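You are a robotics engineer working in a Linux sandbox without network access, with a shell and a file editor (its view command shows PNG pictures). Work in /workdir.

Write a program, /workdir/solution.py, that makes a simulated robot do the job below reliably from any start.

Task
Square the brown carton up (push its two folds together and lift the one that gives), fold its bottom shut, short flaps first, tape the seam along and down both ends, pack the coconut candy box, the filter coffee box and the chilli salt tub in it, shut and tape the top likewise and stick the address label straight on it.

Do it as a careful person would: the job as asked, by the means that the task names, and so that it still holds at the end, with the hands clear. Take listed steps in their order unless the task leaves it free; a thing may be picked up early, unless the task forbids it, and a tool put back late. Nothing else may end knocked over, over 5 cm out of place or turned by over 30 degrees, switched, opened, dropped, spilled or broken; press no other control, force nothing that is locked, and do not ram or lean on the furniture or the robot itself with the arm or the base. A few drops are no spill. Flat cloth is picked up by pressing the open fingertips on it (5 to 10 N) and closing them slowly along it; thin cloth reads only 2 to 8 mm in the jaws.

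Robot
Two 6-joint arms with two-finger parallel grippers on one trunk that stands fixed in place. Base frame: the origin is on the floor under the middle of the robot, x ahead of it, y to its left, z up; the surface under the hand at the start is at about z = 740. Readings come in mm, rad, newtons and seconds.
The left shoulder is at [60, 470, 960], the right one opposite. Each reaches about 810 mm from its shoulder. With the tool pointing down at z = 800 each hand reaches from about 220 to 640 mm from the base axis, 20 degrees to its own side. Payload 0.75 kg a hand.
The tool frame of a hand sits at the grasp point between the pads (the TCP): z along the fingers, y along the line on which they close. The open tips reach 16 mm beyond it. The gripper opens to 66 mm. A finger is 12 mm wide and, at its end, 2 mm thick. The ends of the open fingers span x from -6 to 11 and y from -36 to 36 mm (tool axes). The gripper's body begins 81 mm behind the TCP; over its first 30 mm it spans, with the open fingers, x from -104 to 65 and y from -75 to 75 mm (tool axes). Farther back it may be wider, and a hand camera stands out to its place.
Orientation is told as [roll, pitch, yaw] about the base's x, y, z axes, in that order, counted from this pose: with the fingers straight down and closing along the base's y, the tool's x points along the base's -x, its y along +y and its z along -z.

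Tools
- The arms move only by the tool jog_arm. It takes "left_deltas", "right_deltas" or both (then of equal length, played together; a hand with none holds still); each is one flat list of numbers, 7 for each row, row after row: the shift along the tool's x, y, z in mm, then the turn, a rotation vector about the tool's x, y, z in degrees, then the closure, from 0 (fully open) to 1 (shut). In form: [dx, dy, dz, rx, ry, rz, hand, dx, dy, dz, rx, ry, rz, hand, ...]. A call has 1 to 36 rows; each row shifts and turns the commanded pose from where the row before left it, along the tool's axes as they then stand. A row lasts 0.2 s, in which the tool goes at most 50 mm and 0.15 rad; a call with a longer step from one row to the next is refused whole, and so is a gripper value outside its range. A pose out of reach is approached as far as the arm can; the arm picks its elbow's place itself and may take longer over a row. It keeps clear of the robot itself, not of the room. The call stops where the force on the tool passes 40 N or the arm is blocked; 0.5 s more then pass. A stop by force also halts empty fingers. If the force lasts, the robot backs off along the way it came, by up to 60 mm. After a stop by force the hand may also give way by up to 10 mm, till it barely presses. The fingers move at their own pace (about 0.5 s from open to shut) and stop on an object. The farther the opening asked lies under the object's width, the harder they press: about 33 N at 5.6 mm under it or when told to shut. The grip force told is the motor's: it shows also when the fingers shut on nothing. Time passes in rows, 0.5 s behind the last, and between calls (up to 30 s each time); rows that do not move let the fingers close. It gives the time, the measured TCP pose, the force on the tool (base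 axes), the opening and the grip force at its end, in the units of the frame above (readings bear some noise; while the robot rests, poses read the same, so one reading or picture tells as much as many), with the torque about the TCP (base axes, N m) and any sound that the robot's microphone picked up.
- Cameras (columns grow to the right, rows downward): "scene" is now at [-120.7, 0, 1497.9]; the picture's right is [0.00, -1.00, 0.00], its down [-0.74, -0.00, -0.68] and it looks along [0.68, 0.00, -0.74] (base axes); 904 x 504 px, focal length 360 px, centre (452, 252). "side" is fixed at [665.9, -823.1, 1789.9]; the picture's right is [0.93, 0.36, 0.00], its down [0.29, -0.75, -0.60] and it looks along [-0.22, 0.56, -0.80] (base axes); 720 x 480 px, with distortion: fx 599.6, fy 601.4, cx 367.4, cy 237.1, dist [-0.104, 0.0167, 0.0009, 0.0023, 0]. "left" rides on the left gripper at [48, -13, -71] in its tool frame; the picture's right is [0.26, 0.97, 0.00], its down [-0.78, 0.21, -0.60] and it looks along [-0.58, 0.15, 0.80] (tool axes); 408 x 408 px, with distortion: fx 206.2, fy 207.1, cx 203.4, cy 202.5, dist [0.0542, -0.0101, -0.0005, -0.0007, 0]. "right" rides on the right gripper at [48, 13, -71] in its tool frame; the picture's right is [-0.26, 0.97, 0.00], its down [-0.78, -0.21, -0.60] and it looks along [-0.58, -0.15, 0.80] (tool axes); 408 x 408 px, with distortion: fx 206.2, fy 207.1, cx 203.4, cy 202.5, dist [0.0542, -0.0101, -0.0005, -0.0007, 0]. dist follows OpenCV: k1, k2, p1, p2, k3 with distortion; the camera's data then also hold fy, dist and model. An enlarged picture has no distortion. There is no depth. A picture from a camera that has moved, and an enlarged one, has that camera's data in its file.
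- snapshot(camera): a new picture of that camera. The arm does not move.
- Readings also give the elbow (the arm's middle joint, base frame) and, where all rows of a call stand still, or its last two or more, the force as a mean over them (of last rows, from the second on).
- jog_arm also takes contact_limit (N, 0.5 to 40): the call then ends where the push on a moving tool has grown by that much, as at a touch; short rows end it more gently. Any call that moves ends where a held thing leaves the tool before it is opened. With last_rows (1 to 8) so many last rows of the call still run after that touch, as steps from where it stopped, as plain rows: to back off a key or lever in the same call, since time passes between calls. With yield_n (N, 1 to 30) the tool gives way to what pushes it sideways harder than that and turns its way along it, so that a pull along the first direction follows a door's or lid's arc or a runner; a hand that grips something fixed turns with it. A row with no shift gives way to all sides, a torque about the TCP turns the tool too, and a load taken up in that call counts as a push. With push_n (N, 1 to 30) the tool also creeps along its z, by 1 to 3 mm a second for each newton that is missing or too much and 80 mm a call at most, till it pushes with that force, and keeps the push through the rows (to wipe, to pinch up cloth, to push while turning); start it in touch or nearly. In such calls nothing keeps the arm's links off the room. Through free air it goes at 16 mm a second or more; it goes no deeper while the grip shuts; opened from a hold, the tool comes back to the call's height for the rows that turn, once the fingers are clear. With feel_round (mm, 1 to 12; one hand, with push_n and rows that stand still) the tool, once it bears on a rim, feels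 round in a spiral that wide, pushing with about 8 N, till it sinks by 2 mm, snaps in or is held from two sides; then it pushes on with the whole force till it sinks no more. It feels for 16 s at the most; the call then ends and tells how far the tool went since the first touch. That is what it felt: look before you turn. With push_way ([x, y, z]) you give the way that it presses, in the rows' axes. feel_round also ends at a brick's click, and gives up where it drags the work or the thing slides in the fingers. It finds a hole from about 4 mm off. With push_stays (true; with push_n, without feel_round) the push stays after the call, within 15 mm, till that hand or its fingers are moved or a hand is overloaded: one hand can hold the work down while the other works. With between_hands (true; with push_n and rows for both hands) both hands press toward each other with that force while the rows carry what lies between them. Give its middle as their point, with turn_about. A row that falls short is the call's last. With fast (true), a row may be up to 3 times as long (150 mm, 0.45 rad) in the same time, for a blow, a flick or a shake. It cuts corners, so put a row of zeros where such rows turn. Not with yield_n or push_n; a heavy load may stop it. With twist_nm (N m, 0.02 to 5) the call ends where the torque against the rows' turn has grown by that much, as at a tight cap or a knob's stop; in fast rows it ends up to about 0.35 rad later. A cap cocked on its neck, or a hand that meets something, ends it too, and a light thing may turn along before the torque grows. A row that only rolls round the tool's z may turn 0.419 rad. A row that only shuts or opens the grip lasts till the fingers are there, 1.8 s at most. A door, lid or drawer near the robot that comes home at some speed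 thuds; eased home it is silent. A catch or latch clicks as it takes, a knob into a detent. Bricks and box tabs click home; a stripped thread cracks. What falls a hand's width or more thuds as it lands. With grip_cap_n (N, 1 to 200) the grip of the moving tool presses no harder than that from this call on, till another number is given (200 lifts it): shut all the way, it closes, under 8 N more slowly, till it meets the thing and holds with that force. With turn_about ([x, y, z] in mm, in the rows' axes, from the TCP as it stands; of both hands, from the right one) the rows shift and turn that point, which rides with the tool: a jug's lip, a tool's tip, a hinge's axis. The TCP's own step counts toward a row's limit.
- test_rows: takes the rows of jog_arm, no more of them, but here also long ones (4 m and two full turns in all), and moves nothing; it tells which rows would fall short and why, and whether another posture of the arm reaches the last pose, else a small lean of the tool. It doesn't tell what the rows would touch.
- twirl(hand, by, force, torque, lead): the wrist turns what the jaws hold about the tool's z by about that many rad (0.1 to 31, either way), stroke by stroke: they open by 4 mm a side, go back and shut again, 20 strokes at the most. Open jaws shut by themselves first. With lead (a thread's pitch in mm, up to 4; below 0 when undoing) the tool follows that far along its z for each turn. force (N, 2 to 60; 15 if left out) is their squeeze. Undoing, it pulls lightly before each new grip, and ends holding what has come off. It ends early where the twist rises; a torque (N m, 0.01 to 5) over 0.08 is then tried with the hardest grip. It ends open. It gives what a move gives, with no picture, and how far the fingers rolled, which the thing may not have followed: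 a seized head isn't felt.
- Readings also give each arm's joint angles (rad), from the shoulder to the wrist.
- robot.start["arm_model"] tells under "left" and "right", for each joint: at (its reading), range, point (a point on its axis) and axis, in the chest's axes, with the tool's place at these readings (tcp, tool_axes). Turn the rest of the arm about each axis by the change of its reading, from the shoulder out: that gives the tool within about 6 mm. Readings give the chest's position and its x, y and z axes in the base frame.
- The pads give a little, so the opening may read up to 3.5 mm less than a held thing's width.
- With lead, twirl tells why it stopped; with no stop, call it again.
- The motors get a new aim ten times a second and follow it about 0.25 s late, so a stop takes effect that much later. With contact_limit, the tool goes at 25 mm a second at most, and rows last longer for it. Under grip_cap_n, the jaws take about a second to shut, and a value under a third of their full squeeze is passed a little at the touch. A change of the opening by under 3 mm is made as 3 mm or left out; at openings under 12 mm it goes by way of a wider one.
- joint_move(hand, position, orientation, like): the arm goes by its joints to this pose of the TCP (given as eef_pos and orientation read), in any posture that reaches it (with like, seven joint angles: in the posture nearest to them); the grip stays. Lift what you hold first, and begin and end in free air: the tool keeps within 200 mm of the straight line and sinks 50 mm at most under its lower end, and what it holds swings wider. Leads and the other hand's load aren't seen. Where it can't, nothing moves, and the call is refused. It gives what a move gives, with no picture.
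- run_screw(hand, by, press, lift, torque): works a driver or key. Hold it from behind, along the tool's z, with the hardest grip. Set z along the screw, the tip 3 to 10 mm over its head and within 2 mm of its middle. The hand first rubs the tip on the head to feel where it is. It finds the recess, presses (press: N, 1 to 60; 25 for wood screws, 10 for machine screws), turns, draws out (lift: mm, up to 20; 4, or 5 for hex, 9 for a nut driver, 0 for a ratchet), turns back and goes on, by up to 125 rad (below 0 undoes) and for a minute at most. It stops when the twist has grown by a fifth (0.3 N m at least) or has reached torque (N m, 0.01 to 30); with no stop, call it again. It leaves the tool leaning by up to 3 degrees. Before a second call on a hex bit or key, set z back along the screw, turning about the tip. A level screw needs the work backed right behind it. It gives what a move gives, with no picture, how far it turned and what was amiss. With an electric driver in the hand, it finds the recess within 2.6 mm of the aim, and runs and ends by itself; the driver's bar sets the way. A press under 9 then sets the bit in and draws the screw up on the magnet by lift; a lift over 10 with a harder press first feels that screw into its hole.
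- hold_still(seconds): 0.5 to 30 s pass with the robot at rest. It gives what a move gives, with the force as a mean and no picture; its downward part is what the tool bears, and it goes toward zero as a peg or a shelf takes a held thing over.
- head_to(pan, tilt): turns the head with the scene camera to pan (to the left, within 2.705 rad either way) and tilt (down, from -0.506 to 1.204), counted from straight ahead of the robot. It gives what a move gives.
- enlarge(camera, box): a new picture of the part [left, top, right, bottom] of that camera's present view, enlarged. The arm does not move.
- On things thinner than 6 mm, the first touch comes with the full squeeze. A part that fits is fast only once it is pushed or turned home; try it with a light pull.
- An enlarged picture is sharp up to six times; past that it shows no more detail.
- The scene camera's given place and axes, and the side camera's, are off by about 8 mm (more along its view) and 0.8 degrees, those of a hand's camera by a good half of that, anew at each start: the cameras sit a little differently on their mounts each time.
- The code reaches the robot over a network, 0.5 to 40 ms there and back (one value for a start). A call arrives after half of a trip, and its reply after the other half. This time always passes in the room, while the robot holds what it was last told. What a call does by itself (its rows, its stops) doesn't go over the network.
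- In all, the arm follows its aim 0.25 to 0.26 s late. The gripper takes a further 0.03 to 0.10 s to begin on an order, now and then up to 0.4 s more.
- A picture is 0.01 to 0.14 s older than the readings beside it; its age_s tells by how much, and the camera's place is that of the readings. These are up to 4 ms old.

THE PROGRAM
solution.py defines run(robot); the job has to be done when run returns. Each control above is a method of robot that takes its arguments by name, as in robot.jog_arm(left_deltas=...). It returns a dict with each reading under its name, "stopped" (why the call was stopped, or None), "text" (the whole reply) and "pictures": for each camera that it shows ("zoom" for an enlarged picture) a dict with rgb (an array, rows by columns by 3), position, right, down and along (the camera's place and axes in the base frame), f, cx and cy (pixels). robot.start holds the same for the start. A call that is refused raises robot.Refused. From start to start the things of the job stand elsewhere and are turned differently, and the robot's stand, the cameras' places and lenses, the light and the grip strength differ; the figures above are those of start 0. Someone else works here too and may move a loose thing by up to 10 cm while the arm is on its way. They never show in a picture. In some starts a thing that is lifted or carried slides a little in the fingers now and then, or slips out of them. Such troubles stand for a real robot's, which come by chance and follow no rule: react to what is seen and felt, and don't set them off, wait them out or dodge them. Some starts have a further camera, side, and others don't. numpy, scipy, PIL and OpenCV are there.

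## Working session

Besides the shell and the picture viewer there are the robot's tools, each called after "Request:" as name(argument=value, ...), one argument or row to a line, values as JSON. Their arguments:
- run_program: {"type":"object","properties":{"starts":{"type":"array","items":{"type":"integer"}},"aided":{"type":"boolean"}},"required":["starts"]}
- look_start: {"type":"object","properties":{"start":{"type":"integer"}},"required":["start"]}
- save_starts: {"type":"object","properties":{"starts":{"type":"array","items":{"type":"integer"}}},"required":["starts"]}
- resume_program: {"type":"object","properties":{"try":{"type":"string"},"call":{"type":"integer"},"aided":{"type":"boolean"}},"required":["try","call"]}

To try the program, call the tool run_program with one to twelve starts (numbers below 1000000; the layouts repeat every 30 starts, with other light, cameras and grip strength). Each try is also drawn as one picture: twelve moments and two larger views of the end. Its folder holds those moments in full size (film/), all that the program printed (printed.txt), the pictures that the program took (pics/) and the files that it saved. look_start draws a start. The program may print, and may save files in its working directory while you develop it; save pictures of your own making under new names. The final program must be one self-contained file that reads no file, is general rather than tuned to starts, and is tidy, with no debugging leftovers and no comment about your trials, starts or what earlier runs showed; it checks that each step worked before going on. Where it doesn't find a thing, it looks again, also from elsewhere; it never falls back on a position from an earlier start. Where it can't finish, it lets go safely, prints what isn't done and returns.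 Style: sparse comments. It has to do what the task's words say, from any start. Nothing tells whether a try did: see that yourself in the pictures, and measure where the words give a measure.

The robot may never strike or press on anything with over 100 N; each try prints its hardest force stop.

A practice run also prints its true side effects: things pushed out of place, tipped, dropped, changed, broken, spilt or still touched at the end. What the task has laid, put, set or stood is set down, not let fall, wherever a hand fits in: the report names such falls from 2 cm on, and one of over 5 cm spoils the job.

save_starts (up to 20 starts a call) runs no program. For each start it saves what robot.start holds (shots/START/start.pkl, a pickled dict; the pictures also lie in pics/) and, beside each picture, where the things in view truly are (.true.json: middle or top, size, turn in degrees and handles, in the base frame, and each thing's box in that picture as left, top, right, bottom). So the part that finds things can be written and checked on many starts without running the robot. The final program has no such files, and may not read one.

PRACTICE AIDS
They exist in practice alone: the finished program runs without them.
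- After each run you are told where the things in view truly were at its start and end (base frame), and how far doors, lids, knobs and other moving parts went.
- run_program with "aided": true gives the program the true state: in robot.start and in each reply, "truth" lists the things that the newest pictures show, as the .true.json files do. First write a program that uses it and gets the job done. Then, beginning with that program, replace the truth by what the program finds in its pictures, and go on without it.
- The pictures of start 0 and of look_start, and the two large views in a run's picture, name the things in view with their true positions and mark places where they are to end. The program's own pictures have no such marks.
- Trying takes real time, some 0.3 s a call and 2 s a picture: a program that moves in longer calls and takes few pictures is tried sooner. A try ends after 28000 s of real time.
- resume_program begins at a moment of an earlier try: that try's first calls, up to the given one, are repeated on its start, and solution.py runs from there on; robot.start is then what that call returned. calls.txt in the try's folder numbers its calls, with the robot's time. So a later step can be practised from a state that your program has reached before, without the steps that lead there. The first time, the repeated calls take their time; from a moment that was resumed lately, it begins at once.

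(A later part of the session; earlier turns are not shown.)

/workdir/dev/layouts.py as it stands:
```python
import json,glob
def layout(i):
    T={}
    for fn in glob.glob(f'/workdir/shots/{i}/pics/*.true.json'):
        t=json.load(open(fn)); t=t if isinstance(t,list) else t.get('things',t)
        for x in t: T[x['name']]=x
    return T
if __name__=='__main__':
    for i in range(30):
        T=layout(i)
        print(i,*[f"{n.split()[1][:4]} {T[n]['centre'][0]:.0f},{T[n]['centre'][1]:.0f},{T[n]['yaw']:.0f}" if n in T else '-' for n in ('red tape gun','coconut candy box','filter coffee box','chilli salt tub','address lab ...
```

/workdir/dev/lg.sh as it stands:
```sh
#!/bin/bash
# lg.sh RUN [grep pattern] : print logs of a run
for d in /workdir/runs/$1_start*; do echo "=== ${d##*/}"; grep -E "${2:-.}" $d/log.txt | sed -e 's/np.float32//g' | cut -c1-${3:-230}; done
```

```bash
cd /workdir && cat src/f_close.py src/g_tape.py
```

```text
# ---------------------------------------------------------------- folding the flaps

LID = LONG_HINGE + BOARD


def on_flap(box, out, angle, radius, aside=ZERO):
    """A point on the outside of the upper flap whose wall faces `out`."""
    hinge = out * vec(HALF_WIDTH, HALF_LENGTH, 0) + Z * (LONG_HINGE if out[0] else SHORT_HINGE)
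    return box.at(*hinge + (Z * cos(angle) - out * sin(angle)) * radius + (out * cos(angle) + Z * sin(angle)) * BOARD + aside)


def fold_short_flaps(job):
    rig, box = job.rig, job.box

    def pair(angle, radius, force=0):
        dip = 20 + max(0, angle - 20) / 4
        return tuple(Way(on_flap(box, Y * s, angle, radius), box.R @ aimed(-90 * s, dip), 60,
                         box.R @ vec(0, s * cos(angle), sin(angle)) * -force) for s in (1, -1))

    fold = [pair(0, 62), pair(20, 62, 3), pair(40, 62, 3), pair(60, 50, 3), pair(80, 50, 3), pair(100, 50, 3)]
    rig.enter([pair(-45, 95), pair(-15, 65)] + fold)
    unmoved(job, STRAIGHT)
    rig.both(pair(-15, 65))
    rig.both(*fold, step=12)
    rig.wait(3)
    print('shorts', lags(job), truth_box(job))  # DEV
    short = max(arm.now.P[2] - arm.goal.P[2] for arm in rig.arms)
    rig.both(pair(70, 50), pair(30, 62), pair(-20, 80), step=20)
    if short > 12:
        raise Failed('the short flaps did not go down')


def crease(job):
    """Pinch the right short flap against its wall, so that it stays level by itself."""
    right, box = job.right, job.box

    def way(lean, depth, inside, gap=OPEN):
        return Way(box.at(0, inside - HALF_LENGTH - 1, SHORT_HINGE - depth), box.R @ frame(vec(0, sin(lean), -cos(lean)), -X), gap)

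    down = [way(5, -95, 25), way(5, -45, 25), way(5, 0, 22), way(15, 20, 20), way(20, 32, 16, 60)]
    right.enter(down)
    right.go(*down[1:], step=14)
    right.go(way(20, 32, 12, 40), way(20, 32, 12, 18), hold=3)
    job.rig.wait(5)
    print('crease', lags(job), truth_box(job))  # DEV
    pinched = right.gap
    right.go(way(20, 32, 16), hold=2)
    right.go(*down[-2::-1], step=20)
    if pinched > 28:
        raise Failed('the short flap did not crease')


def holding_flaps(box, height=0):
    return Way(box.at(0, 78, LID + height), box.R @ aimed(-90, 30), OPEN)


def fold_long_flaps(job):
    """The left hand, astride the near flap, keeps the left short flap level until the far flap lies on it."""
    rig, left, right, box = job.rig, job.left, job.right, job.box

    def astride(y, z, gap=56):
        return Way(box.at(-68, y, SHORT_HINGE + z), box.R @ aimed(-90, 25), gap)

    def far(angle, radius, force=0):
        return Way(on_flap(box, X, angle, radius, Y * 20), box.R @ aimed(110, 46), 0,
                   box.R @ vec(cos(angle), 0, sin(angle)) * -force)

    def near(angle, radius, force=0):
        return Way(on_flap(box, -X, angle, radius, Y * 78 + X * OPEN / 2), box.R @ aimed(-90, 30), OPEN,
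                   box.R @ vec(-cos(angle), 0, sin(angle)) * -force)

    fold = [(0, 66, 0), (15, 66, 5), (40, 62, 5), (65, 54, 5), (90, 47, 8)]
    right.enter([far(-20, 110), far(-20, 72)] + [far(*f) for f in fold])
    pin = astride(76, 0, 40)
    left.go(astride(150, 70), astride(80, 62))
    left.go(astride(76, 0), pin, pin.pushing(-Z * 12), step=12, hold=1)
    print('pin', lags(job), truth_box(job))  # DEV
    right.go(far(-20, 72))
    rig.both(*[(pin.pushing(box.R @ X * force * cos(angle) - Z * 12), far(angle, radius, force))
               for angle, radius, force in fold], step=12, hold=1)
    print('far', lags(job), truth_box(job))  # DEV
    if right.now.P[2] - right.goal.P[2] > 12:
        right.go(far(40, 66), far(-5, 75), far(-20, 110), step=15)
        left.go(pin, astride(76, 30, 44), astride(78, 66, 44), astride(150, 70), step=15)
        raise Failed('the far long flap did not go down')
    left.go(pin, astride(76, 30, 44), astride(78, 66, 44), step=15)
    job.folded = True
    rig.both(*[(near(angle, radius, force), far(*fold[-1]).pushing(box.R @ X * -force * cos(angle) - Z * 10))
               for angle, radius, force in fold], step=12, hold=1)
    print('near', lags(job), truth_box(job))  # DEV
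    left.go(holding_flaps(box).pushing(-Z * 14))
    right.go(far(*fold[-1][:2]), far(60, 70), far(60, 70).moved(vec(0, -140, 50)))
    print('held', lags(job), truth_box(job))  # DEV


def hold_flaps(job):
    """Press both long flaps down from above, unless the left hand is on them already."""
    left = job.left
    if left.parked:
        box = see_box(job, (70, 90, 70, 90))
        left.enter([holding_flaps(box, 80).moved(Y * 100), holding_flaps(box, 70), holding_flaps(box)])
        left.go(holding_flaps(box, 70))
        left.go(holding_flaps(box), holding_flaps(box).pushing(-Z * 14), step=10, hold=1)
    if left.now.P[2] - left.goal.P[2] > 10:
        raise Failed('the long flaps do not lie flat')


def shut(job):
    if not job.folded:
        see_box(job, STRAIGHT)
        fold_short_flaps(job)
        see_box(job, (0, 55, 0, 55))
        crease(job)
        see_box(job, (0, 55, 0, 90))
        fold_long_flaps(job)
    hold_flaps(job)


# ---------------------------------------------------------------- the tape gun

IN_LINE = frame(-X, Z)


def gun_in_hand(tilt, slip, across):
    """The gun's pose in the tool's axes."""
    R = Rx(1) @ Ry(tilt) @ IN_LINE
    return Pose(vec(across, 0, 6) + R @ (X * slip - GRIP), R)


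def find_held_gun(sight, hand):
    def placed(*parts):
        return lambda *x: [hand.place(gun_in_hand(*x).place(points)) for points in parts]

    layer = placed(GUN_HANDLE, GUN_ROLL), ['card', 'red'], ['table', 'white']
    x, quality = sight.fit([layer], [(tilt, 0, -4) for tilt in range(-45, 31, 15)], (4, 6, 3), doubt=vec(90, 20, 4))
    print('held gun', x.round(1), round(quality, 2), gun_in_hand(*x).at(*ROLLER).round(1), end=' ')  # DEV
    if quality < .85 or sight.share(placed(GUN_ROLL)(*x), 'card') < .15:
        raise Failed('the tape gun is not seen in the hand')
    return x


def see_held_gun(job):
    """Look at the hanging gun edge-on, and make its roller the working point."""
    rig, right = job.rig, job.right
    right.work_with(ZERO)
    hand = Pose(*right.now[:2])
    x = find_held_gun(rig.look(hand.at(0, 0, 100), 320), hand)
    job.gun = gun_in_hand(*x)
    right.load = job.gun.at(30, 0, 0), Z * 4.5
    print(gun_rel(job))  # DEV
    return x[0]


def showing_gun(job, lean=0):
    P = vec(job.work[0], -490, TABLE + 290)
    return Way(P, Rz(heading(P - job.rig.wide.origin) + 90) @ Ry(-lean) @ DOWN, 0)


def take_gun(job):
    """Lift the gun by its handle; its weight swings it down until it hangs in line with the fingers."""
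    rig, right = job.rig, job.right
    gun = search(rig, find_gun, job.gun_home.P)
    right.work_with(ZERO)

    def way(shift, lean=15, gap=58):
        return Way(gun.at(*GRIP + shift), gun.R @ Ry(-lean) @ DOWN, gap)

    def lift():
        return [way(vec(10, 0, 80), 15, 0), way(vec(0, 0, 160), 8, 0), way(vec(-20, 0, 250), 0, 0), showing_gun(job)]

    right.enter([way(Z * 110), way(ZERO)] + lift())
    gun = search(rig, find_gun, gun.P)
    if job.gun_left and norm(gun.P - job.gun_left.P) > 15:
        job.gun_home = gun
    job.gun_left = gun
    right.go(way(Z * 110), way(Z * 40))
    right.go(way(ZERO), step=15)
    right.grip(0, grip_cap_n=200)
    if not 15 < right.gap < 28:
        right.grip(58)
        raise Failed('the handle of the tape gun is not in the fingers')
    job.gun, job.gun_left = gun_in_hand(0, 0, -4), None
    right.load = Z * 60, Z * 3.5
    right.go(*lift(), step=20)
    lean = -see_held_gun(job) + 17
    for _ in range(3):
        right.go(showing_gun(job, lean), turn=.08, hold=2)
        right.go(showing_gun(job, 10), turn=.08, hold=1)
        if see_held_gun(job) > 9:
            break
        lean += 10
    right.work_with(job.gun.at(*ROLLER))


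def put_gun_back(job):
    """Stand the gun on its nose and let it down about that."""
    right, home = job.right, job.gun_home
    tilt = heading(job.gun.R[::-2, 0])
    right.work_with(ZERO)

    def way(pitch, lean, up=0):
        P = home.at(141, -17, -29) + home.R @ Ry(pitch) @ vec(-235, 0, 29)
        return Way(P + Z * up, home.R @ Ry(-lean) @ DOWN, 0)

    right.go(way(70, tilt + 20, 70), way(70, tilt + 20, 20), turn=.1)
    right.load = Z * 60, Z * 3
    right.go(way(68, tilt + 20), way(50, 28), way(30, 20), way(15, 15), way(0, 15, -1), step=14)
    right.load = ZERO, ZERO
    print('laid', lags(job), truth_gun(job).P)  # DEV
    right.grip(50)
    job.gun = None
    right.shift(Z * 130, step=25)
    right.work_with(TIP)
    gun = search(job.rig, find_gun, home.P)
    print('back', gun.P - home.P, gun.yaw - home.yaw)  # DEV
    if norm(gun.P - home.P) > 35 or abs(wrap(gun.yaw - home.yaw)) > 20:
        raise Failed('the tape gun is not back in its place')
    job.gun_left = gun


# ---------------------------------------------------------------- taping

END = HALF_LENGTH + BOARD
ON_TOP, ON_END, DOWN_END = LID + 12.5, END + 12.5, LID - 66


def rolling(job, y, z, slant, force=ZERO):
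    """The roller at that place over the seam, with the gun slanting to the right."""
    box = job.box
    return Way(box.at(0, y, z), box.R @ Rx(slant) @ DOWN @ IN_LINE @ job.gun.R.T, 0, box.R @ force)


def bare_spots(sight, box, spots):
    """Those of the spots (y, z) on the seam's line that look no different from the card beside them."""
    def tint(y, z, xs):
        return sight.tint(box.place(cuboid(xs, (y,), (z,))))

    print([round(norm(tint(*spot, range(-9, 10, 2)) - tint(*spot, [*range(-62, -40, 2), *range(42, 64, 2)])), 2) for spot in spots])  # DEV
    return [spot for spot in spots
            if norm(tint(*spot, range(-9, 10, 2)) - tint(*spot, [*range(-62, -40, 2), *range(42, 64, 2)])) < .12]


def seam_is_bare(job):
    return len(bare_spots(job.rig.look(job.box.at(0, 0, LID), 260), job.box, [(y, LID) for y in range(-45, 20, 10)])) > 3


def tack(job):
    """A first piece of tape keeps the long flaps down."""
    right, down = job.right, -Z * 14
    right.go(rolling(job, -240, ON_TOP + 10, 30), rolling(job, -130, ON_TOP + 40, 40), rolling(job, 20, ON_TOP + 22, 40), turn=.1)
    right.go(rolling(job, 20, ON_TOP, 40), rolling(job, 20, ON_TOP, 40, down), rolling(job, -50, ON_TOP, 40, down), step=10)
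    right.go(rolling(job, -50, ON_TOP + 20, 40), rolling(job, -220, ON_TOP + 50, 40))
    if seam_is_bare(job):
        raise Failed('the tape has not taken')


def holding_aside(box, height=0):
    return Way(box.at(-54, 50, LID + height), box.R @ aimed(-42, 35), 0)


def run_tape(job, press):
    """Up the left end, along the seam and down the right end, where the blade cuts."""
    rig, left, right, box = job.rig, job.left, job.right, job.box
    hold, down = holding_aside(box).pushing(-Z * 20), -Z * (press + 4)
    left.withdraw()
    left.enter([holding_aside(box, 30).backed(60), holding_aside(box, 25), hold])
    left.go(holding_aside(box, 25))
    left.go(holding_aside(box), hold, step=10)
    right.go(*[rolling(job, *s) for s in ((-110, ON_TOP + 45, 38), (ON_END + 22, ON_TOP + 25, 25), (ON_END + 18, LID - 20, 12),
                                          (ON_END + 12, DOWN_END, 3))], turn=.1)
    path = [rolling(job, *s) for s in (
        (ON_END, DOWN_END, 3), (ON_END, DOWN_END, 3, -Y * press), (ON_END, LID + 4, 8, -Y * press), (ON_END + 5, LID + 8, 12),
        (ON_END, ON_TOP + 12, 20), (END - 6, ON_TOP + 10, 25), (END - 6, ON_TOP, 25, down), (-END - 6, ON_TOP, 30, down),
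        (-ON_END - 8, ON_TOP, 32, down / 2), (-ON_END - 18, ON_TOP - 4, 45), (-ON_END - 12, LID - 12, 64), (-ON_END, LID - 12, 64),
        (-ON_END, LID - 12, 64, Y * press), (-ON_END, LID + 1, 64, Y * press), (-ON_END, DOWN_END, 64, Y * press),
        (-ON_END, DOWN_END, 42, Y * 5), (-ON_END - 10, DOWN_END, 42))]
    rig.both(*[(hold.pushing(hold.F - way.F * vec(.7, .7, 0)), way) for way in path], step=10, turn=.08)
    right.go(rolling(job, -ON_END - 120, DOWN_END + 30, 30))
    print(roller(job))  # DEV
    left.withdraw()


def clear_gun(job):
    """From wherever the roller is, take the gun up and to the right of the carton."""
    right, box = job.right, job.box
    _, y, z = (right.now.P - box.P) @ box.R
    if right.point[2] > 100 and y > -ON_END - 60:
        aside = 20 * np.sign(y) * (z < LID + 8)
        right.go(right.now.moved(box.R @ vec(0, aside, 10)), rolling(job, y + aside, ON_TOP + 40, 25 if y > 0 else 40),
                 rolling(job, -220, ON_TOP + 50, 40), step=20)


def check_tape(job):
    rig, box = job.rig, job.box
    views = at_ends(Pose(box.at(0, 0, LID + 10), box.R), END + 80, 32, 0, OPEN)
    rig.enter([[way.moved(Z * 40) for way in views], views])
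    rig.both(views)
    box = see_box(job, SHUT)
    bare = bare_spots(rig.look(box.at(0, 0, LID), 260), box, [(y, LID) for y in range(-104, 105, 13)])
    for arm in rig.arms:
        bare += bare_spots(arm.look(), box, [(END * arm.outward[1], LID - depth) for depth in (12, 23, 34, 45)])
    return bare


def tape(job):
    hold_flaps(job)
    take_gun(job)
    if seam_is_bare(job):
        tack(job)
    run_tape(job, min(12 + 3 * job.tries, 18))
    put_gun_back(job)
    if check_tape(job):
        raise Failed('the tape does not cover the seam and both ends')


def turn_over(job):
    """Squeeze the end walls at the carton's balance and roll it upright."""
    rig, start = job.rig, see_box(job, SHUT)
    end = vec(*job.work[:2], UPRIGHT)
    first, high, last = INVERTED - 10, INVERTED + 45, UPRIGHT + 10

    def held(u, z, dip, reach=112):
        P = start.P + (end - start.P) * u
        return at_ends(Pose(vec(*P[:2], z), Rz(start.yaw * (1 - u))), reach, dip, 180 - 180 * u)

    carry = [held(0, first + 30, -8)] + [held(u, high, 14 * u - 7) for u in np.linspace(0, 1, 13)[1:-1]] + [held(1, INVERTED, 7)]
    away = held(1, last + 70, 30, 190)
    rig.enter([held(0, high, -20, 190), held(0, first, -20, 140)] + carry + [held(1, last, 30), away])
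    unmoved(job, SHUT)
    rig.both(held(0, first + 10, -20, 150), held(0, first, -20, 130))
    rig.both(held(0, first, -20), squeezing(held(0, first, -20), 16), step=10, hold=1)
    print('squeeze', lags(job), truth_box(job))  # DEV
    rig.both(squeezing(carry[0], 16), step=10)  # DEV
    print('lifted', lags(job), truth_box(job))  # DEV
    rig.both(*[squeezing(pair, 16) for pair in carry], step=20, turn=.1)
    print('rolled', lags(job), truth_box(job))  # DEV
    rig.both(squeezing(held(1, last + 32, 13), 16), squeezing(held(1, last + 12, 23), 16), step=12, hold=1)  # DEV
    print('low', lags(job), truth_box(job))  # DEV
    rig.both(squeezing(held(1, last - 4, 30), 16), step=12, hold=1)
    print('down', lags(job), truth_box(job))  # DEV
    rig.both(held(1, last - 2, 30), held(1, last + 2, 30, 125), step=8)
    rig.both(away)
    job.box, job.folded = Pose(end, np.eye(3)), False
    see_box(job, STRAIGHT)
```

```bash
cd /workdir && dev/lg.sh 071 'top|risen|over|Trouble|lying|STOP' 220 | head -70
```

```text
=== 071_start0
q0.99 lying [373.6 -84.8 4.5 12.8 -1.1] | true [372.0, -76.0, 742.0] 4.0 tilt 0 wall 13.8
top l [-10 -5 -9] F[2 -1 3] w0 r [-2 2 1] F[-2 -4 -4] w0 | true [370.0, -79.0, 745.0] 3.0 tilt 1 wall 69.2
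q0.98 lying [370.1 -83.8 2.5 20 0] | true [368.0, -76.0, 742.0] 3.0 tilt 0 wall 22.1
q0.98 lying [369.6 -83.8 2.5 20.4 0] | true [368.0, -76.0, 742.0] 3.0 tilt 0 wall 22.1
risen l [2 0 -1] F[8 -9 -2] w0 r [-2 2 0] F[-8 -4 0] w38 | true [376.0, -212.0, 746.0] 1.0 tilt 2 wall 97.1
over l [-2 0 1] F[4 -3 -4] w0 r [-1 6 2] F[-5 -5 1] w38 | true [376.0, -75.0, 742.0] 1.0 tilt 0 wall 37.1
q0.98 lying [377 -81 0.5 35.6 0] | true [376.0, -75.0, 742.0] 1.0 tilt 0 wall 37.1
Trouble squaring the carton up: the carton is not square.
  FAILED call 117 t 143 l [-3 0 0] F[4 -3 -3] w0 r [1 0 -3] F[0 1 -5] w38 | true [377 -139 792] 1.0 tilt 0 wall 37.1 bot [0, 0, 0, 0] top [0, 0, 0, 0] ['square:1052']
q0.97 lying [377 -82 0.5 35.4 0] | true [376.0, -75.0, 742.0] 1.0 tilt 0 wall 37.1
q0.97 lying [377 -82.5 0.5 35.4 0] | true [376.0, -75.0, 742.0] 1.0 tilt 0 wall 37.1
risen l [-3 -3 -2] F[8 -7 -8] w0 r [-3 1 -3] F[-8 -5 0] w38 | true [374.0, -215.0, 744.0] 1.0 tilt 1 wall 99.3
over l [-1 1 -4] F[5 -3 -4] w0 r [1 6 -1] F[-5 -3 1] w38 | true [371.0, -83.0, 742.0] 2.0 tilt 0 wall 39.3
q0.97 lying [371 -92 1 39 0] | true [371.0, -83.0, 742.0] 2.0 tilt 0 wall 39.3
Trouble squaring the carton up: the carton is not square.
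  FAILED call 147 t 183 l [0 1 -3] F[4 -4 -3] w0 r [-1 -1 -1] F[0 1 -5] w38 | true [374 -146 794] 2.0 tilt 0 wall 39.3 bot [0, 0, 0, 0] top [0, 0, 0, 0] ['square:1052']
q0.97 lying [372 -91 1 38.2 0] | true [371.0, -83.0, 742.0] 2.0 tilt 0 wall 39.3
q0.97 lying [372 -92 1 38.2 0] | true [371.0, -83.0, 742.0] 2.0 tilt 0 wall 39.3
risen l [-3 -4 -1] F[7 -8 -8] w0 r [-3 0 -1] F[-8 -5 1] w38 | true [375.0, -216.0, 745.0] 1.0 tilt 2 wall 98.7
STOP 172 stopped in row 8 (right hand): the force on the tool passed its limit at 41 N (the readings are from after the stop); the commande
Trouble squaring the carton up: stopped in row 8 (right hand): the force on the tool passed its limit at 41 N (the readings are from after the stop); the commanded pose is now the measured one.
  FAILED call 172 t 211 l [-1 -2 0] F[-1 1 0] w0 r [0 0 0] F[5 2 3] w38 | true [380 -90 810] 2.0 tilt 0 wall 56.3 bot [0, 0, 0, 0] top [0, 2, 0, 0] ['square:1046', 'go:267', 'play:373']
q0.96 lying [378 -54 0.5 42 0] | true [377.0, -45.0, 742.0] 2.0 tilt 0 wall 41.9
q0.96 lying [378 -54.5 0.5 42 0] | true [377.0, -45.0, 742.0] 2.0 tilt 0 wall 41.9
risen l [4 4 -4] F[6 -3 -1] w0 r [3 9 11] F[-7 -2 14] w40 | true [384.0, -207.0, 742.0] 1.0 tilt 0 wall 98.3
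over l [0 2 -1] F[3 -3 -3] w0 r [5 5 7] F[-4 -7 14] w41 | true [385.0, -213.0, 742.0] 1.0 tilt 0 wall 135.0
q0.97 lying [391 -332 8 94.5 0] | true [380.0, -340.0, 775.0] 2.0 tilt 18 wall 95.8
q0.97 lying [391 -334 9 94.9 0] | true [381.0, -344.0, 776.0] 2.0 tilt 18 wall 96.8
Trouble standing it bottom up: the right arm has no way through [[417.0, -497.0, 983.0], [411.0, -462.0, 863.0], [407.0, -434.0, 923.0], [407.0, -420.0, 954.0], [406.0, -406.0, 956.0], [406.0, -391.0, 957.0], [406.0, -37
  FAILED call 212 t 265 l [-2 -2 -6] F[-3 6 1] w58 r [3 -3 -2] F[2 0 3] w41 | true [325 -336 901] 15.0 tilt 45 wall 78.9 bot [0, 1, 0, 0] top [0, 1, 1, 0] ['enter:380', 'enter:315']
q0.98 lying [361.5 -382.5 12 82.9 0] | true [323.0, -383.0, 833.0] 15.0 tilt 45 wall 79.1
Trouble standing it bottom up: the right arm has no way through [[401.0, -569.0, 983.0], [394.0, -534.0, 863.0], [388.0, -507.0, 923.0], [391.0, -481.0, 954.0], [394.0, -454.0, 956.0], [397.0, -428.0, 957.0], [399.0, -40
  FAILED call 222 t 273 l [-2 -1 -12] F[-2 5 1] w58 r [3 -3 -3] F[1 -1 1] w41 | true [326 -337 900] 14.0 tilt 46 wall 78.6 bot [0, 1, 0, 0] top [0, 1, 1, 0] ['enter:380', 'enter:315']
q0.98 lying [364.5 -379.5 5.5 85.1 0] | true [321.0, -383.0, 832.0] 13.0 tilt 46 wall 78.7
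Trouble standing it bottom up: the right arm has no way through [[382.0, -564.0, 983.0], [379.0, -529.0, 863.0], [376.0, -501.0, 923.0], [381.0, -476.0, 954.0], [386.0, -450.0, 956.0], [391.0, -424.0, 957.0], [395.0, -39
  FAILED call 232 t 282 l [-4 -1 -12] F[-2 4 -1] w58 r [2 -3 -3] F[2 -1 2] w41 | true [325 -337 899] 13.0 tilt 46 wall 79.0 bot [0, 1, 0, 0] top [0, 1, 1, 0] ['enter:380', 'enter:315']
Not done: standing it bottom up, folding the bottom shut, taping the bottom, turning the carton upright, packing the goods, folding the top shut, taping the top, sticking the label on.
=== 071_start11
q1.00 STOP 87 stopped in row 10 (left hand): the force on the tool passed its limit at 40 N (the readings are from after the stop); the commande
Trouble squaring the carton up: stopped in row 10 (left hand): the force on the tool passed its limit at 40 N (the readings are from after the stop); the commanded pose is now the measured one.
q0.99 lying [399.8 -128.5 0.2 2 0] | true [402.0, -125.0, 742.0] 1.0 tilt 0 wall 2.0
q1.00 q1.00 STOP 109 stopped in row 11 (left hand): the force on the tool passed its limit at 40 N (the readings are from after the stop); the commande
Trouble squaring the carton up: stopped in row 11 (left hand): the force on the tool passed its limit at 40 N (the readings are from after the stop); the commanded pose is now the measured one.
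q0.99 lying [399.8 -128.5 0.2 2 0] | true [402.0, -125.0, 742.0] 1.0 tilt 0 wall 2.0
q1.00 q1.00 STOP 131 stopped in row 11 (left hand): the force on the tool passed its limit at 45 N (the readings are from after the stop); the commande
Trouble squaring the carton up: stopped in row 11 (left hand): the force on the tool passed its limit at 45 N (the readings are from after the stop); the commanded pose is now the measured one.
q0.99 lying [400.2 -128.8 0.2 2 0] | true [402.0, -125.0, 742.0] 1.0 tilt 0 wall 2.0
q1.00 q1.00 STOP 153 stopped in row 10 (left hand): the force on the tool passed its limit at 40 N (the readings are from after the stop); the commande
Trouble squaring the carton up: stopped in row 10 (left hand): the force on the tool passed its limit at 40 N (the readings are from after the stop); the commanded pose is now the measured one.
q0.99 lying [399.8 -128.5 0.2 2 0] | true [402.0, -125.0, 742.0] 1.0 tilt 0 wall 2.0
q1.00 q1.00 STOP 175 stopped in row 10 (left hand): the force on the tool passed its limit at 40 N (the readings are from after the stop); the commande
Trouble squaring the carton up: stopped in row 10 (left hand): the force on the tool passed its limit at 40 N (the readings are from after the stop); the commanded pose is now the measured one.
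Not done: squaring the carton up, standing it bottom up, folding the bottom shut, taping the bottom, turning the carton upright, packing the goods, folding the top shut, taping the top, sticking the label on.
=== 071_start114
q1.00 STOP 89 stopped in row 10 (left hand): the force on the tool passed its limit at 40 N (the readings are from after the stop); the commande
Trouble squaring the carton up: stopped in row 10 (left hand): the force on the tool passed its limit at 40 N (the readings are from after the stop); the commanded pose is now the measured one.
  FAILED call 89 t 93 l [0 0 0] F[1 -3 0] w0 r [0 0 0] F[-1 1 2] w0 | true [368 -190 746] 1.0 tilt 0 wall 2.0 bot [0, 0, 0, 0] top [0, 0, 0, -99] ['crack:982', 'both:376', 'play:373']
q1.00 lying [370.7 -107.8 1.2 2 0] | true [366.0, -110.0, 742.0] 1.0 tilt 0 wall 2.0
q1.00 q1.00 STOP 111 stopped in row 12 (left hand): the force on the tool passed its limit at 40 N (the readings are from after the stop); the commande
Trouble squaring the carton up: stopped in row 12 (left hand): the force on the tool passed its limit at 40 N (the readings are from after the stop); the commanded pose is now the measured one.
  FAILED call 111 t 113 l [0 0 0] F[0 -2 1] w0 r [0 0 0] F[0 -1 4] w0 | true [368 -190 746] 1.0 tilt 0 wall 2.0 bot [0, 0, 0, 0] top [0, 0, 0, 0] ['crack:982', 'both:376', 'play:373']
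q1.00 lying [370.6 -107.9 1.5 1.6 0] | true [366.0, -110.0, 742.0] 1.0 tilt 0 wall 2.0
q1.00 q1.00 STOP 133 stopped in row 12 (left hand): the force on the tool passed its limit at 46 N (the readings are from after the stop); the commande
Trouble squaring the carton up: stopped in row 12 (left hand): the force on the tool passed its limit at 46 N (the readings are from after the stop); the commanded pose is now the measured one.
  FAILED call 133 t 133 l [0 0 0] F[2 -1 4] w1 r [0 0 0] F[0 0 3] w0 | true [368 -190 746] 1.0 tilt 0 wall 2.0 bot [0, 0, 0, 0] top [0, 0, 0, 0] ['crack:982', 'both:376', 'play:373']
q0.99 lying [370.4 -107.9 1.2 2 0] | true [366.0, -110.0, 742.0] 1.0 tilt 0 wall 2.0
q1.00 lying [370.9 -107 1.5 14.8 -1.5] | true [366.0, -108.0, 742.0] 1.0 tilt 0 wall 12.5
top l [3 -1 0] F[-2 9 11] w0 r [-1 4 1] F[-2 -4 -3] w0 | true [368.0, -111.0, 743.0] 2.0 tilt 1 wall 69.5
q0.99 lying [371.4 -107 2 23.4 0] | true [368.0, -109.0, 742.0] 2.0 tilt 0 wall 22.2
```

```bash
cd /workdir && cat dev/sub.py && cat dev/dry.py | head -120
```

```text
def sub(fn,a,b):
    s=open(fn).read(); assert s.count(a)==1,(fn,s.count(a),a); open(fn,'w').write(s.replace(a,b))
def between(fn,a,b,new):
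    s=open(fn).read(); i=s.index(a); j=s.index(b,i+1) if b else len(s); open(fn,'w').write(s[:i]+new+s[j:])
"""Kinematic dry run: python3 dev/dry.py [layouts]"""
import sys, pickle, inspect, glob, math
sys.path.insert(0,'/workdir/dev')
from layouts import layout
src=''.join(open(f).read() for f in sorted(glob.glob('/workdir/src/[a-z]_*.py')))
exec('\n'.join(l if not l.endswith('# DEV') else '' for l in src.split('\n')))
GUNS=pickle.load(open('/workdir/dev/guns.pkl','rb'))
EDGES=pickle.load(open('/workdir/dev/edges.pkl','rb'))
W=type('W',(),{})()
def where():
    return [f.function for f in inspect.stack(0)[2:] if f.function not in ('go','play','both','shift','grip','<listcomp>','enter','jump','park','row','_row','fake_call','call','<dictcomp>')][0]
class Dummy:
    def share(s,*a): return 1
def fake_call(rig,tool,**k):
    for a in rig.arms:
        if tool=='jog_arm' and a.side+'_deltas' in k:
            a.motors=a.plan.copy(); a.gap=a.goal.gap
            if a.gap==0:
                names=[f.function for f in inspect.stack(0)]
                if a.side=='right' and ('take_gun' in names or W.job.gun): a.gap=22
                if 'pick' in names or 'carry' in names: a.gap=W.good.width-1.5
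    return {'text':'','stopped':None}
Rig.call=fake_call
Rig.look=lambda *a: Dummy(); Arm.look=lambda *a: Dummy(); Rig.face=lambda *a: 0
def note(kind,val):
    key=(W.step,W.at,kind); W.notes[key]=min(val,W.notes.get(key,1e9))
def check(arm,q,jump=False):
    job=W.job; p,R=chain(arm.side,q)[:2]
    pts=hand_points(Way(p+R@TIP,R,arm.goal.gap))
    blocks=[(pose,vec(*g[2:5])/2) for g,pose in job.goods.items() if not (W.at in('pick','carry','pack_next','drag') and g==W.good or W.at=='drag' or g.name in job.packed)]
    ob=obstacles(job)[len(job.goods):]
    if W.at!='take_label': blocks+=ob[:2]
    if not job.gun and W.at not in('take_gun','put_gun_back'): blocks+=ob[2:7]
    if blocks: note(arm.side[0]+'-things',clearance(pts,blocks))
    note(arm.side[0]+'-table',pts[16:,2].min()-TABLE)
    if jump and job.box: note(arm.side[0]+'-jumpbox',clearance(pts,[(Pose(job.box.P+Z*(0 if job.box.P[2]==INVERTED or not job.folded else -40),job.box.R),vec(84,114,W.top if job.box.P[2]==INVERTED or not job.folded else 94))]))
    note(arm.side[0]+'-room',100*min((q-LOW).min(),(HIGH-q).min()))
def _row(arm,way):
    q=arm.joints(way,arm.plan); note(arm.side[0]+'-swing',100*(.5-np.abs(q-arm.plan).max())); arm.plan,arm.goal=q,way; check(arm,q); return [0]*7
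Arm.row=_row
_play=Rig.play
def play(rig,*a,**k):
    W.at=where(); return _play(rig,*a,**k)
Rig.play=play
def jump(arm,q):
    W.at=where()+'/jump'; W.top=54 if W.job.folded else 131
    for u in np.linspace(0,1,12)[1:]: check(arm,arm.plan+(q-arm.plan)*u,True)
    arm.plan=q; arm.motors=q.copy(); arm.goal=arm.way_at(q)
Arm.jump=jump
Arm.bear_down=lambda arm,d: -Z*4
def resync(arm): arm.plan,arm.goal=arm.motors,arm.now
Arm.resync=resync
def touch_table(job): job.touches=[1]
def jitter(mm,deg): return vec(*W.rng.uniform(-mm,mm,2),0),Rz(W.rng.uniform(-deg,deg))
def see_flat(job):
    if where()=='make_room':
        W.n+=1
        if W.n==3:
            d,R=jitter(7,3); W.flat=Pose(roomiest_place(job)+d,R)
    job.lying=vec(*W.flat.P[:2],W.flat.yaw,2,0); return W.flat
def see_lying(job,corners,free=0):
    c={(2,8,15):12,(2,20,35,50):22,(70,90,112):112,(45,75,90,105):91}.get(corners,corners[0])
    job.lying[3]=c; return W.flat,c
def see_box(job,upper,corner=90):
    if W.seen!=(W.step,where()) and where() not in('unmoved',):
        d,R=jitter(*W.spread); job.box=Pose(vec(*job.work[:2],job.box.P[2])+d,R)
    W.seen=(W.step,where()); return job.box
def see_label(job): return job.label
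def see_goods(job): job.goods={g:p for g,p in job.goods.items() if g.name not in job.packed}
def search(rig,find,near=None,height=0): return W.job.gun_home
def find_held_gun(*a): return vec(W.rng.uniform(12,24),W.rng.uniform(-5,5),-3)
def seam_is_bare(job): return where()=='tape'
def bare_spots(*a): return []
def fit_good(sight,good,*a): W.good=good; return W.job.goods[good],1
_pick=pick
def pick(job,arm,grasp,onward): W.good=grasp.good; W.plan.append(arm.side[0]+grasp.good.colour); _pick(job,arm,grasp,onward)
_drag=drag
def drag(job,good):
    W.plan.append('drag'+good.colour); W.good=good; _drag(job,good); job.goods[good]=Pose(vec(*job.left.goal.P[:2],job.goods[good].P[2]),job.goods[good].R)
_li=look_inside
def look_inside(job):
    try: _li(job)
    except AttributeError: pass
    job.packed=dict(W.packed); job.packed[W.good.name]=1; W.packed=dict(job.packed)
def find_held_label(*a): return vec(0,0,0,30)
def check_label(job): pass
def dry(i,seed=0,spread=(14,7),steps=None):
    T=layout(i); W.rng=np.random.default_rng(seed*100+i); W.notes={}; W.n=0; W.seen=0; W.spread=spread; W.plan=[]; W.packed={}
    rig=Rig.__new__(Rig); rig.arms=[]
    for side in('left','right'):
        a=Arm.__new__(Arm); a.rig,a.side,a.zero,a.mount,a.point,a.load,a.gap=rig,side,np.zeros(6),ZERO,TIP,(ZERO,ZERO),OPEN
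        a.outward=Y if side=='left' else -Y; a.goal=Way(gap=OPEN); a.motors=np.r_[PARKED,RESTING]; a.resync(); rig.arms.append(a)
    rig.left,rig.right=rig.arms; rig.wide=Dummy(); rig.wide.origin=vec(-120,0,1498)
    job=W.job=Job(rig); c=T['brown carton inside']; yaw=c['yaw']+90
    W.flat=Pose(vec(*c.get('top',c.get('centre'))[:2],TABLE)+Rz(yaw)@X*45,Rz(yaw))
    job.edge=EDGES.get(i,255); job.work=vec(np.clip(job.edge+90,365,410),WORK_Y,TABLE)
    g=GUNS[i]; job.gun_home=job.gun_left=Pose(vec(g[0],g[1],GUN_HEIGHT),Rz(g[2]))
    job.goods={g:Pose(vec(*T[g.name]['centre']),Rz(T[g.name]['yaw'])) for g in GOODS}
    l=T['address label']; job.label=Pose(vec(*l['centre']),Rz(l['yaw']+90))
    out=[]
    for n,(name,step,_) in enumerate(STEPS[1:],1):
        W.step=f'{n}{step.__name__}'
        try: step(job)
        except Failed as e:
            out.append(f'FAIL {W.step} {[f.function for f in inspect.trace()][1:3]} {str(e)[:70]}')
            job.gun=None
            for a in rig.arms: a.point=TIP; a.motors=np.r_[PARKED,RESTING]; a.resync()
            if n<=2: job.box=Pose(vec(*job.work[:2],INVERTED),np.eye(3))
            if n==5: job.box,job.folded=Pose(vec(*job.work[:2],UPRIGHT),np.eye(3)),False
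            if n==6: job.goods={}
    lim={'things':3,'table':3,'jumpbox':8,'room':4,'swing':20}
    out+=[f'{s}.{a}.{k}={v:.0f}' for (s,a,k),v in W.notes.items() if v<lim[k[2:]]]
    return out
if __name__=='__main__':
    for i in [int(a) for a in sys.argv[1:]] or range(30):
        print(i,*dry(i),W.plan,sep=' | ',flush=True)
```

```bash
cd /workdir && dev/lg.sh 071 'top|risen|over' 200 | sed -n '/start114/,$p' | head -30; dev/lg.sh 072 'risen|drop|past|over|half' 200 | head -40
```

```text
=== 071_start114
q1.00 STOP 89 stopped in row 10 (left hand): the force on the tool passed its limit at 40 N (the readings are from after the stop); the commande
Trouble squaring the carton up: stopped in row 10 (left hand): the force on the tool passed its limit at 40 N (the readings are from after the stop); the commanded pose is now the measured one.
  FAILED call 89 t 93 l [0 0 0] F[1 -3 0] w0 r [0 0 0] F[-1 1 2] w0 | true [368 -190 746] 1.0 tilt 0 wall 2.0 bot [0, 0, 0, 0] top [0, 0, 0, -99] ['crack:982', 'both:376', 'play:373']
q1.00 q1.00 STOP 111 stopped in row 12 (left hand): the force on the tool passed its limit at 40 N (the readings are from after the stop); the commande
Trouble squaring the carton up: stopped in row 12 (left hand): the force on the tool passed its limit at 40 N (the readings are from after the stop); the commanded pose is now the measured one.
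  FAILED call 111 t 113 l [0 0 0] F[0 -2 1] w0 r [0 0 0] F[0 -1 4] w0 | true [368 -190 746] 1.0 tilt 0 wall 2.0 bot [0, 0, 0, 0] top [0, 0, 0, 0] ['crack:982', 'both:376', 'play:373']
q1.00 q1.00 STOP 133 stopped in row 12 (left hand): the force on the tool passed its limit at 46 N (the readings are from after the stop); the commande
Trouble squaring the carton up: stopped in row 12 (left hand): the force on the tool passed its limit at 46 N (the readings are from after the stop); the commanded pose is now the measured one.
  FAILED call 133 t 133 l [0 0 0] F[2 -1 4] w1 r [0 0 0] F[0 0 3] w0 | true [368 -190 746] 1.0 tilt 0 wall 2.0 bot [0, 0, 0, 0] top [0, 0, 0, 0] ['crack:982', 'both:376', 'play:373']
top l [3 -1 0] F[-2 9 11] w0 r [-1 4 1] F[-2 -4 -3] w0 | true [368.0, -111.0, 743.0] 2.0 tilt 1 wall 69.5
risen l [-3 -2 -4] F[8 -10 -9] w0 r [-1 1 -1] F[-6 -4 2] w39 | true [369.0, -221.0, 750.0] 2.0 tilt 3 wall 102.0
over l [-2 1 -1] F[5 -4 -3] w0 r [-1 8 3] F[-2 -2 3] w39 | true [372.0, -209.0, 742.0] 1.0 tilt 0 wall 134.8
squeeze l [4 2 -1] F[-7 27 6] w58 r [2 -3 -2] F[3 -19 0] w58 | true [374 -208 824] 1.0 tilt 0 wall 90.0 bot [0, 0, 0, 0] top [0, 0, 0, 0]
rolled l [5 3 -6] F[-9 26 2] w58 r [0 -1 -1] F[-7 -14 2] w58 | true [366 -236 960] -2.0 tilt 90 wall 92.8 bot [0, 0, 0, 0] top [0, 0, 0, 0]
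down l [8 3 3] F[-8 28 7] w58 r [0 -1 6] F[-5 -15 12] w58 | true [368 -236 872] -3.0 tilt 90 wall 93.6 bot [0, 0, 0, 0] top [0, 0, 0, 0]
box [372.5 -235.5 -2.2 92.2] 0.99 | true [368 -236 871] -3.0 tilt 90 wall 93.4 bot [0, 0, 0, 0] top [1, 0, 0, 0]
=== 071_start127
  FAILED call 53 t 54 l [-3 -1 -9] F[2 0 0] w66 r [-2 0 -9] F[4 -1 1] w66 | true [340 -198 746] -5.0 tilt 0 wall 2.0 bot [0, 0, 0, 0] top [0, 0, 0, 0] ['make_room:954', 'enter:380', 'enter:315']
  FAILED call 60 t 54 l [-3 -1 -9] F[2 0 0] w66 r [-2 0 -9] F[4 -1 1] w66 | true [340 -198 746] -5.0 tilt 0 wall 2.0 bot [0, 0, 0, 0] top [0, 0, 0, 0] ['make_room:954', 'enter:380', 'enter:315']
  FAILED call 67 t 54 l [-3 -1 -9] F[2 0 0] w66 r [-2 0 -9] F[4 -1 1] w66 | true [340 -198 746] -5.0 tilt 0 wall 2.0 bot [0, 0, 0, 0] top [0, 0, 0, 0] ['make_room:954', 'enter:380', 'enter:315']
  FAILED call 74 t 54 l [-3 -1 -9] F[2 0 0] w66 r [-2 0 -9] F[4 -1 1] w66 | true [340 -198 746] -5.0 tilt 0 wall 2.0 bot [0, 0, 0, 0] top [0, 0, 0, 0] ['make_room:954', 'enter:380', 'enter:315']
  FAILED call 81 t 54 l [-3 -1 -9] F[2 0 0] w66 r [-2 0 -9] F[4 -1 1] w66 | true [340 -198 746] -5.0 tilt 0 wall 2.0 bot [0, 0, 0, 0] top [0, 0, 0, 0] ['make_room:954', 'enter:380', 'enter:315']
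Not done: squaring the carton up, standing it bottom up, folding the bottom shut, taping the bottom, turning the carton upright, packing the goods, folding the top shut, taping the top, sticking the l
=== 071_start17
top l [4 1 0] F[-2 11 13] w0 r [-1 4 -1] F[1 -3 -5] w0 | true [379.0, -139.0, 743.0] 0.0 tilt 0 wall 69.3
risen l [16 -4 27] F[8 -3 8] w0 r [-2 4 1] F[-6 -4 0] w40 | true [380.0, -219.0, 765.0] -4.0 tilt 12 wall 110.8
over l [-2 2 -2] F[6 -4 -4] w0 r [1 8 3] F[-5 -2 3] w40 | true [374.0, -207.0, 742.0] 0.0 tilt 0 wall 135.0
squeeze l [4 2 -2] F[-6 25 6] w58 r [1 -2 -2] F[4 -22 -4] w58 | true [374 -206 824] 0.0 tilt 0 wall 89.9 bot [0, 0, 1, 0] top [0, 0, 0, 0]
rolled l [2 3 -7] F[-12 29 2] w58 r [0 -1 0] F[-5 -16 3] w58 | true [367 -235 960] -1.0 tilt 90 wall 90.8 bot [0, 0, 1, 0] top [0, 0, 0, 0]
=== 072_start0
risen l [0 9 -21] F[6 -5 -13] w0 r [6 -6 3] F[0 -6 0] w58 | true [377.0, -220.0, 752.0] 1.0 tilt 4 wall 77.6
drop [0 0 -1.003] l [0 9 -21] F[7 -6 -13] w0 r [7 -6 4] F[-3 -5 2] w58
over l [3 1 16] F[4 -4 -2] w0 r [4 4 5] F[-5 -3 0] w55 ['thud'] | true [373.0, -101.0, 742.0] 1.0 tilt 0 wall 36.0
risen l [-5 -1 -7] F[10 -12 -10] w0 r [-2 1 -1] F[0 -4 -2] w56 | true [371.0, -230.0, 752.0] 1.0 tilt 2 wall 92.1
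drop [0 0 -9.302] l [-4 -1 -6] F[10 -11 -9] w0 r [1 2 4] F[0 -1 9] w56
over l [1 1 -1] F[4 -3 -3] w0 r [2 3 4] F[-6 -5 4] w56 | true [375.0, -223.0, 742.0] 2.0 tilt 0 wall 135.0
=== 072_start11
=== 072_start127
risen l [3 3 -6] F[11 -12 -9] w0 r [3 0 4] F[1 -2 0] w56 | true [374.0, -242.0, 754.0] 0.0 tilt 2 wall 92.6
drop [0 0 0] l [3 3 -6] F[11 -12 -9] w0 r [3 0 4] F[1 -2 0] w56
over l [1 1 -1] F[5 -5 -3] w0 r [2 1 0] F[-4 -3 1] w56 | true [371.0, -139.0, 742.0] 0.0 tilt 0 wall 34.5
risen l [-1 0 -4] F[10 -10 -8] w0 r [0 1 0] F[0 -2 -2] w56 | true [369.0, -244.0, 753.0] 1.0 tilt 3 wall 95.0
drop [0 0 -3.817] l [-1 1 -5] F[8 -10 -8] w0 r [2 0 3] F[1 -3 2] w56
over l [1 1 -1] F[4 -4 -3] w0 r [3 -3 0] F[-5 -5 3] w56 | true [376.0, -24.0, 742.0] 0.0 tilt 0 wall 38.0
=== 072_start18
risen l [3 9 -19] F[12 -11 -14] w0 r [8 -11 4] F[-1 -10 2] w60 | true [380.0, -230.0, 752.0] 0.0 tilt 5 wall 75.1
drop [0 0 0] l [3 9 -19] F[12 -11 -14] w0 r [8 -11 4] F[-1 -10 2] w60
risen l [-1 7 -18] F[12 -12 -14] w0 r [2 -4 1] F[-1 -7 -2] w60 ['thud'] | true [373.0, -232.0, 748.0] 0.0 tilt 2 wall 81.6
drop [0 0 -3.397] l [-1 7 -17] F[8 -6 -12] w0 r [5 -4 5] F[-3 -5 4] w59
over l [2 -2 13] F[5 -5 -3] w0 r [6 3 6] F[-4 -3 0] w56 | true [377.0, -127.0, 742.0] 0.0 tilt 0 wall 36.5
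risen l [0 8 -19] F[12 -13 -14] w0 r [3 -6 3] F[-1 -7 -2] w59 | true [375.0, -231.0, 750.0] 0.0 tilt 4 wall 79.6
drop [0 0 0] l [0 8 -19] F[12 -13 -14] w0 r [3 -6 3] F[-1 -7 -2] w59
over l [0 1 -1] F[5 -5 -3] w0 r [2 1 -1] F[-3 -2 0] w57 | true [376.0, -130.0, 742.0] 0.0 tilt 0 wall 36.9
risen l [1 9 -18] F[12 -12 -15] w0 r [5 -5 2] F[0 -8 0] w61 | true [376.0, -230.0, 750.0] 0.0 tilt 4 wall 78.6
drop [0 0 -1.517] l [2 10 -19] F[11 -12 -13] w0 r [6 -5 4] F[-2 -5 3] w60
over l [3 -5 7] F[6 -6 -3] w0 r [1 -2 -2] F[-2 -3 0] w56 | true [373.0, -21.0, 742.0] 0.0 tilt 0 wall 38.1
risen l [0 8 -18] F[11 -13 -14] w0 r [3 -4 2] F[-1 -6 0] w60 | true [376.0, -232.0, 749.0] 0.0 tilt 3 wall 81.3
drop [0 0 -2.463] l [0 7 -17] F[11 -13 -13] w0 r [5 -5 4] F[-3 -6 1] w59
over l [3 0 12] F[5 -5 -3] w0 r [7 2 6] F[-5 -3 0] w56 | true [378.0, -22.0, 742.0] 0.0 tilt 0 wall 41.2
=== 072_start19
=== 072_start26
risen l [1 9 -19] F[12 -11 -13] w0 r [4 -6 2] F[0 -7 0] w59 | true [378.0, -227.0, 750.0] 0.0 tilt 4 wall 78.5
drop [0 0 -1.869] l [2 9 -19] F[11 -10 -14] w0 r [6 -6 4] F[0 -6 4] w59
over l [2 -1 14] F[5 -5 -3] w0 r [1 -1 -1] F[-5 -4 1] w56 | true [377.0, -34.0, 742.0] 0.0 tilt 0 wall 45.6
risen l [2 -9 21] F[7 -9 2] w0 r [-2 4 0] F[0 -1 -5] w56 | true [392.0, -283.0, 742.0] 3.0 tilt 0 wall 19.6
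drop [0 0 -4] l [2 -10 21] F[7 -10 0] w0 r [0 4 4] F[-4 1 2] w56
over l [0 0 -1] F[3 -4 -3] w0 r [0 0 0] F[-6 -3 1] w56 | true [392.0, -283.0, 742.0] 3.0 tilt 0 wall 19.6
```

```bash
cd /workdir && dev/lg.sh 074 'top|chocked|half|slack|goal' 200 | head -30; grep -c . runs/074_start0/calls.txt; grep MARK runs/07[34]_start*/log.txt
```

```text
=== 074_start0
goal [335 -135 740] [19, 18]
top l [0 -3 -1] F[-1 7 8] w0 r [-1 4 0] F[-2 -4 -4] w0 | true [333.0, -129.0, 743.0] 3.0 tilt 0 wall 70.4
chocked l [4 4 0] F[-6 15 14] w40 r [-1 0 -1] F[0 -1 3] w56 | true [333.0, -127.0, 742.0] 3.0 tilt 0 wall 21.6
half l [4 4 0] F[-5 14 14] w40 r [2 -3 2] F[-2 -5 -4] w57 | true [334.0, -124.0, 754.0] 4.0 tilt 6 wall 51.2
STOP 120 stopped in row 3 (right hand): the held thing left the tool; the commanded pose is now the measured one
slack l [3 -4 10] F[0 1 -5] w40 r [3 1 4] F[7 0 -4] w56 | true [332.0, -116.0, 758.0] 5.0 tilt 9 wall 38.4
STOP 127 stopped in row 5 (right hand): the held thing left the tool; the commanded pose is now the measured one
STOP 133 stopped in row 4 (right hand): the held thing left the tool; the commanded pose is now the measured one
  FAILED call 136 t 156 l [8 -2 -14] F[-1 -1 -1] w40 r [2 1 6] F[0 0 -5] w56 | true [334 -128 761] 3.0 tilt 0 wall 12.7 bot [0, 0, 0, 0] top [0, 0, 0, 0] ['square:1088']
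chocked l [1 0 1] F[-1 7 12] w40 r [1 0 0] F[-6 -4 4] w56 | true [329.0, -49.0, 743.0] 3.0 tilt 1 wall 12.3
half l [2 0 1] F[-3 7 16] w40 r [-2 2 0] F[-1 -1 -5] w56 | true [329.0, -49.0, 742.0] 3.0 tilt 0 wall 12.2
slack l [-1 1 -1] F[3 -4 -5] w40 r [0 1 -2] F[7 3 -2] w56 | true [329.0, -49.0, 742.0] 3.0 tilt 0 wall 12.2
  FAILED call 179 t 195 l [8 -2 -15] F[1 0 -2] w40 r [1 1 -1] F[7 5 0] w56 | true [334 -127 761] 3.0 tilt 0 wall 12.2 bot [0, 0, 0, 0] top [0, 0, 0, 0] ['square:1088']
Not done: squaring the carton up, standing it bottom up, folding the bottom shut, taping the bottom, turning the carton upright, packing the goods, folding the top shut, taping the top, sticking the l
=== 074_start127
goal [375 -150 740] [13, 15]
top l [4 0 0] F[-2 7 10] w0 r [-1 2 -1] F[0 -4 -5] w0 | true [374.0, -151.0, 743.0] -1.0 tilt 0 wall 69.3
chocked l [6 3 2] F[2 5 14] w41 r [0 0 -2] F[2 -2 2] w56 | true [374.0, -149.0, 742.0] -1.0 tilt 0 wall 22.2
half l [6 1 2] F[2 4 12] w40 r [4 -7 2] F[-1 -7 -2] w57 | true [375.0, -148.0, 755.0] -1.0 tilt 6 wall 50.4
STOP 120 stopped in row 3 (right hand): the held thing left the tool; the commanded pose is now the measured one
slack l [5 -1 9] F[4 -6 -5] w40 r [3 0 5] F[6 0 -4] w57 | true [372.0, -139.0, 760.0] 0.0 tilt 9 wall 37.8
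  FAILED call 133 t 150 l [6 -2 -13] F[-1 -1 -4] w40 r [1 1 3] F[-1 1 -5] w57 | true [375 -146 760] 0.0 tilt 0 wall 12.1 bot [0, 0, 0, 0] top [0, 0, 0, 0] ['square:1087', 'see_lying:932', 'find_lying:
chocked l [2 -4 5] F[-2 5 14] w40 r [1 0 -2] F[-5 -2 2] w57 | true [377.0, -69.0, 742.0] 0.0 tilt 0 wall 11.4
half l [3 -1 4] F[-2 9 16] w40 r [4 -4 1] F[-1 -8 -3] w58 | true [378.0, -71.0, 748.0] 0.0 tilt 3 wall 58.6
STOP 156 stopped in row 3 (right hand): the held thing left the tool; the commanded pose is now the measured one
slack l [1 -2 6] F[2 -2 -6] w40 r [2 1 4] F[7 3 -3] w56 | true [375.0, -52.0, 759.0] 1.0 tilt 9 wall 37.2
STOP 165 stopped in row 2 (right hand): the force on the tool passed its limit at 43 N (the readings are from after the stop); the commande
Trouble squaring the carton up: stopped in row 2 (right hand): the force on the tool passed its limit at 43 N (the readings are from after the stop); the commanded pose is now the measured one.
  FAILED call 165 t 182 l [6 -2 -14] F[2 -1 2] w40 r [0 0 0] F[5 0 3] w53 | true [388 -50 858] 0.0 tilt 27 wall 26.0 bot [0, 0, 0, 0] top [0, 4, -2, 0] ['square:1079', 'go:270', 'play:386']
184
runs/073_start0/log.txt:MARK survey 51 t 54
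runs/073_start127/log.txt:MARK survey 51 t 54
runs/073_start18/log.txt:MARK survey 51 t 54
runs/073_start19/log.txt:MARK survey 51 t 54
runs/073_start26/log.txt:MARK survey 51 t 55
runs/074_start0/log.txt:MARK survey 51 t 54
runs/074_start127/log.txt:MARK survey 51 t 54
runs/074_start18/log.txt:MARK survey 51 t 53
```

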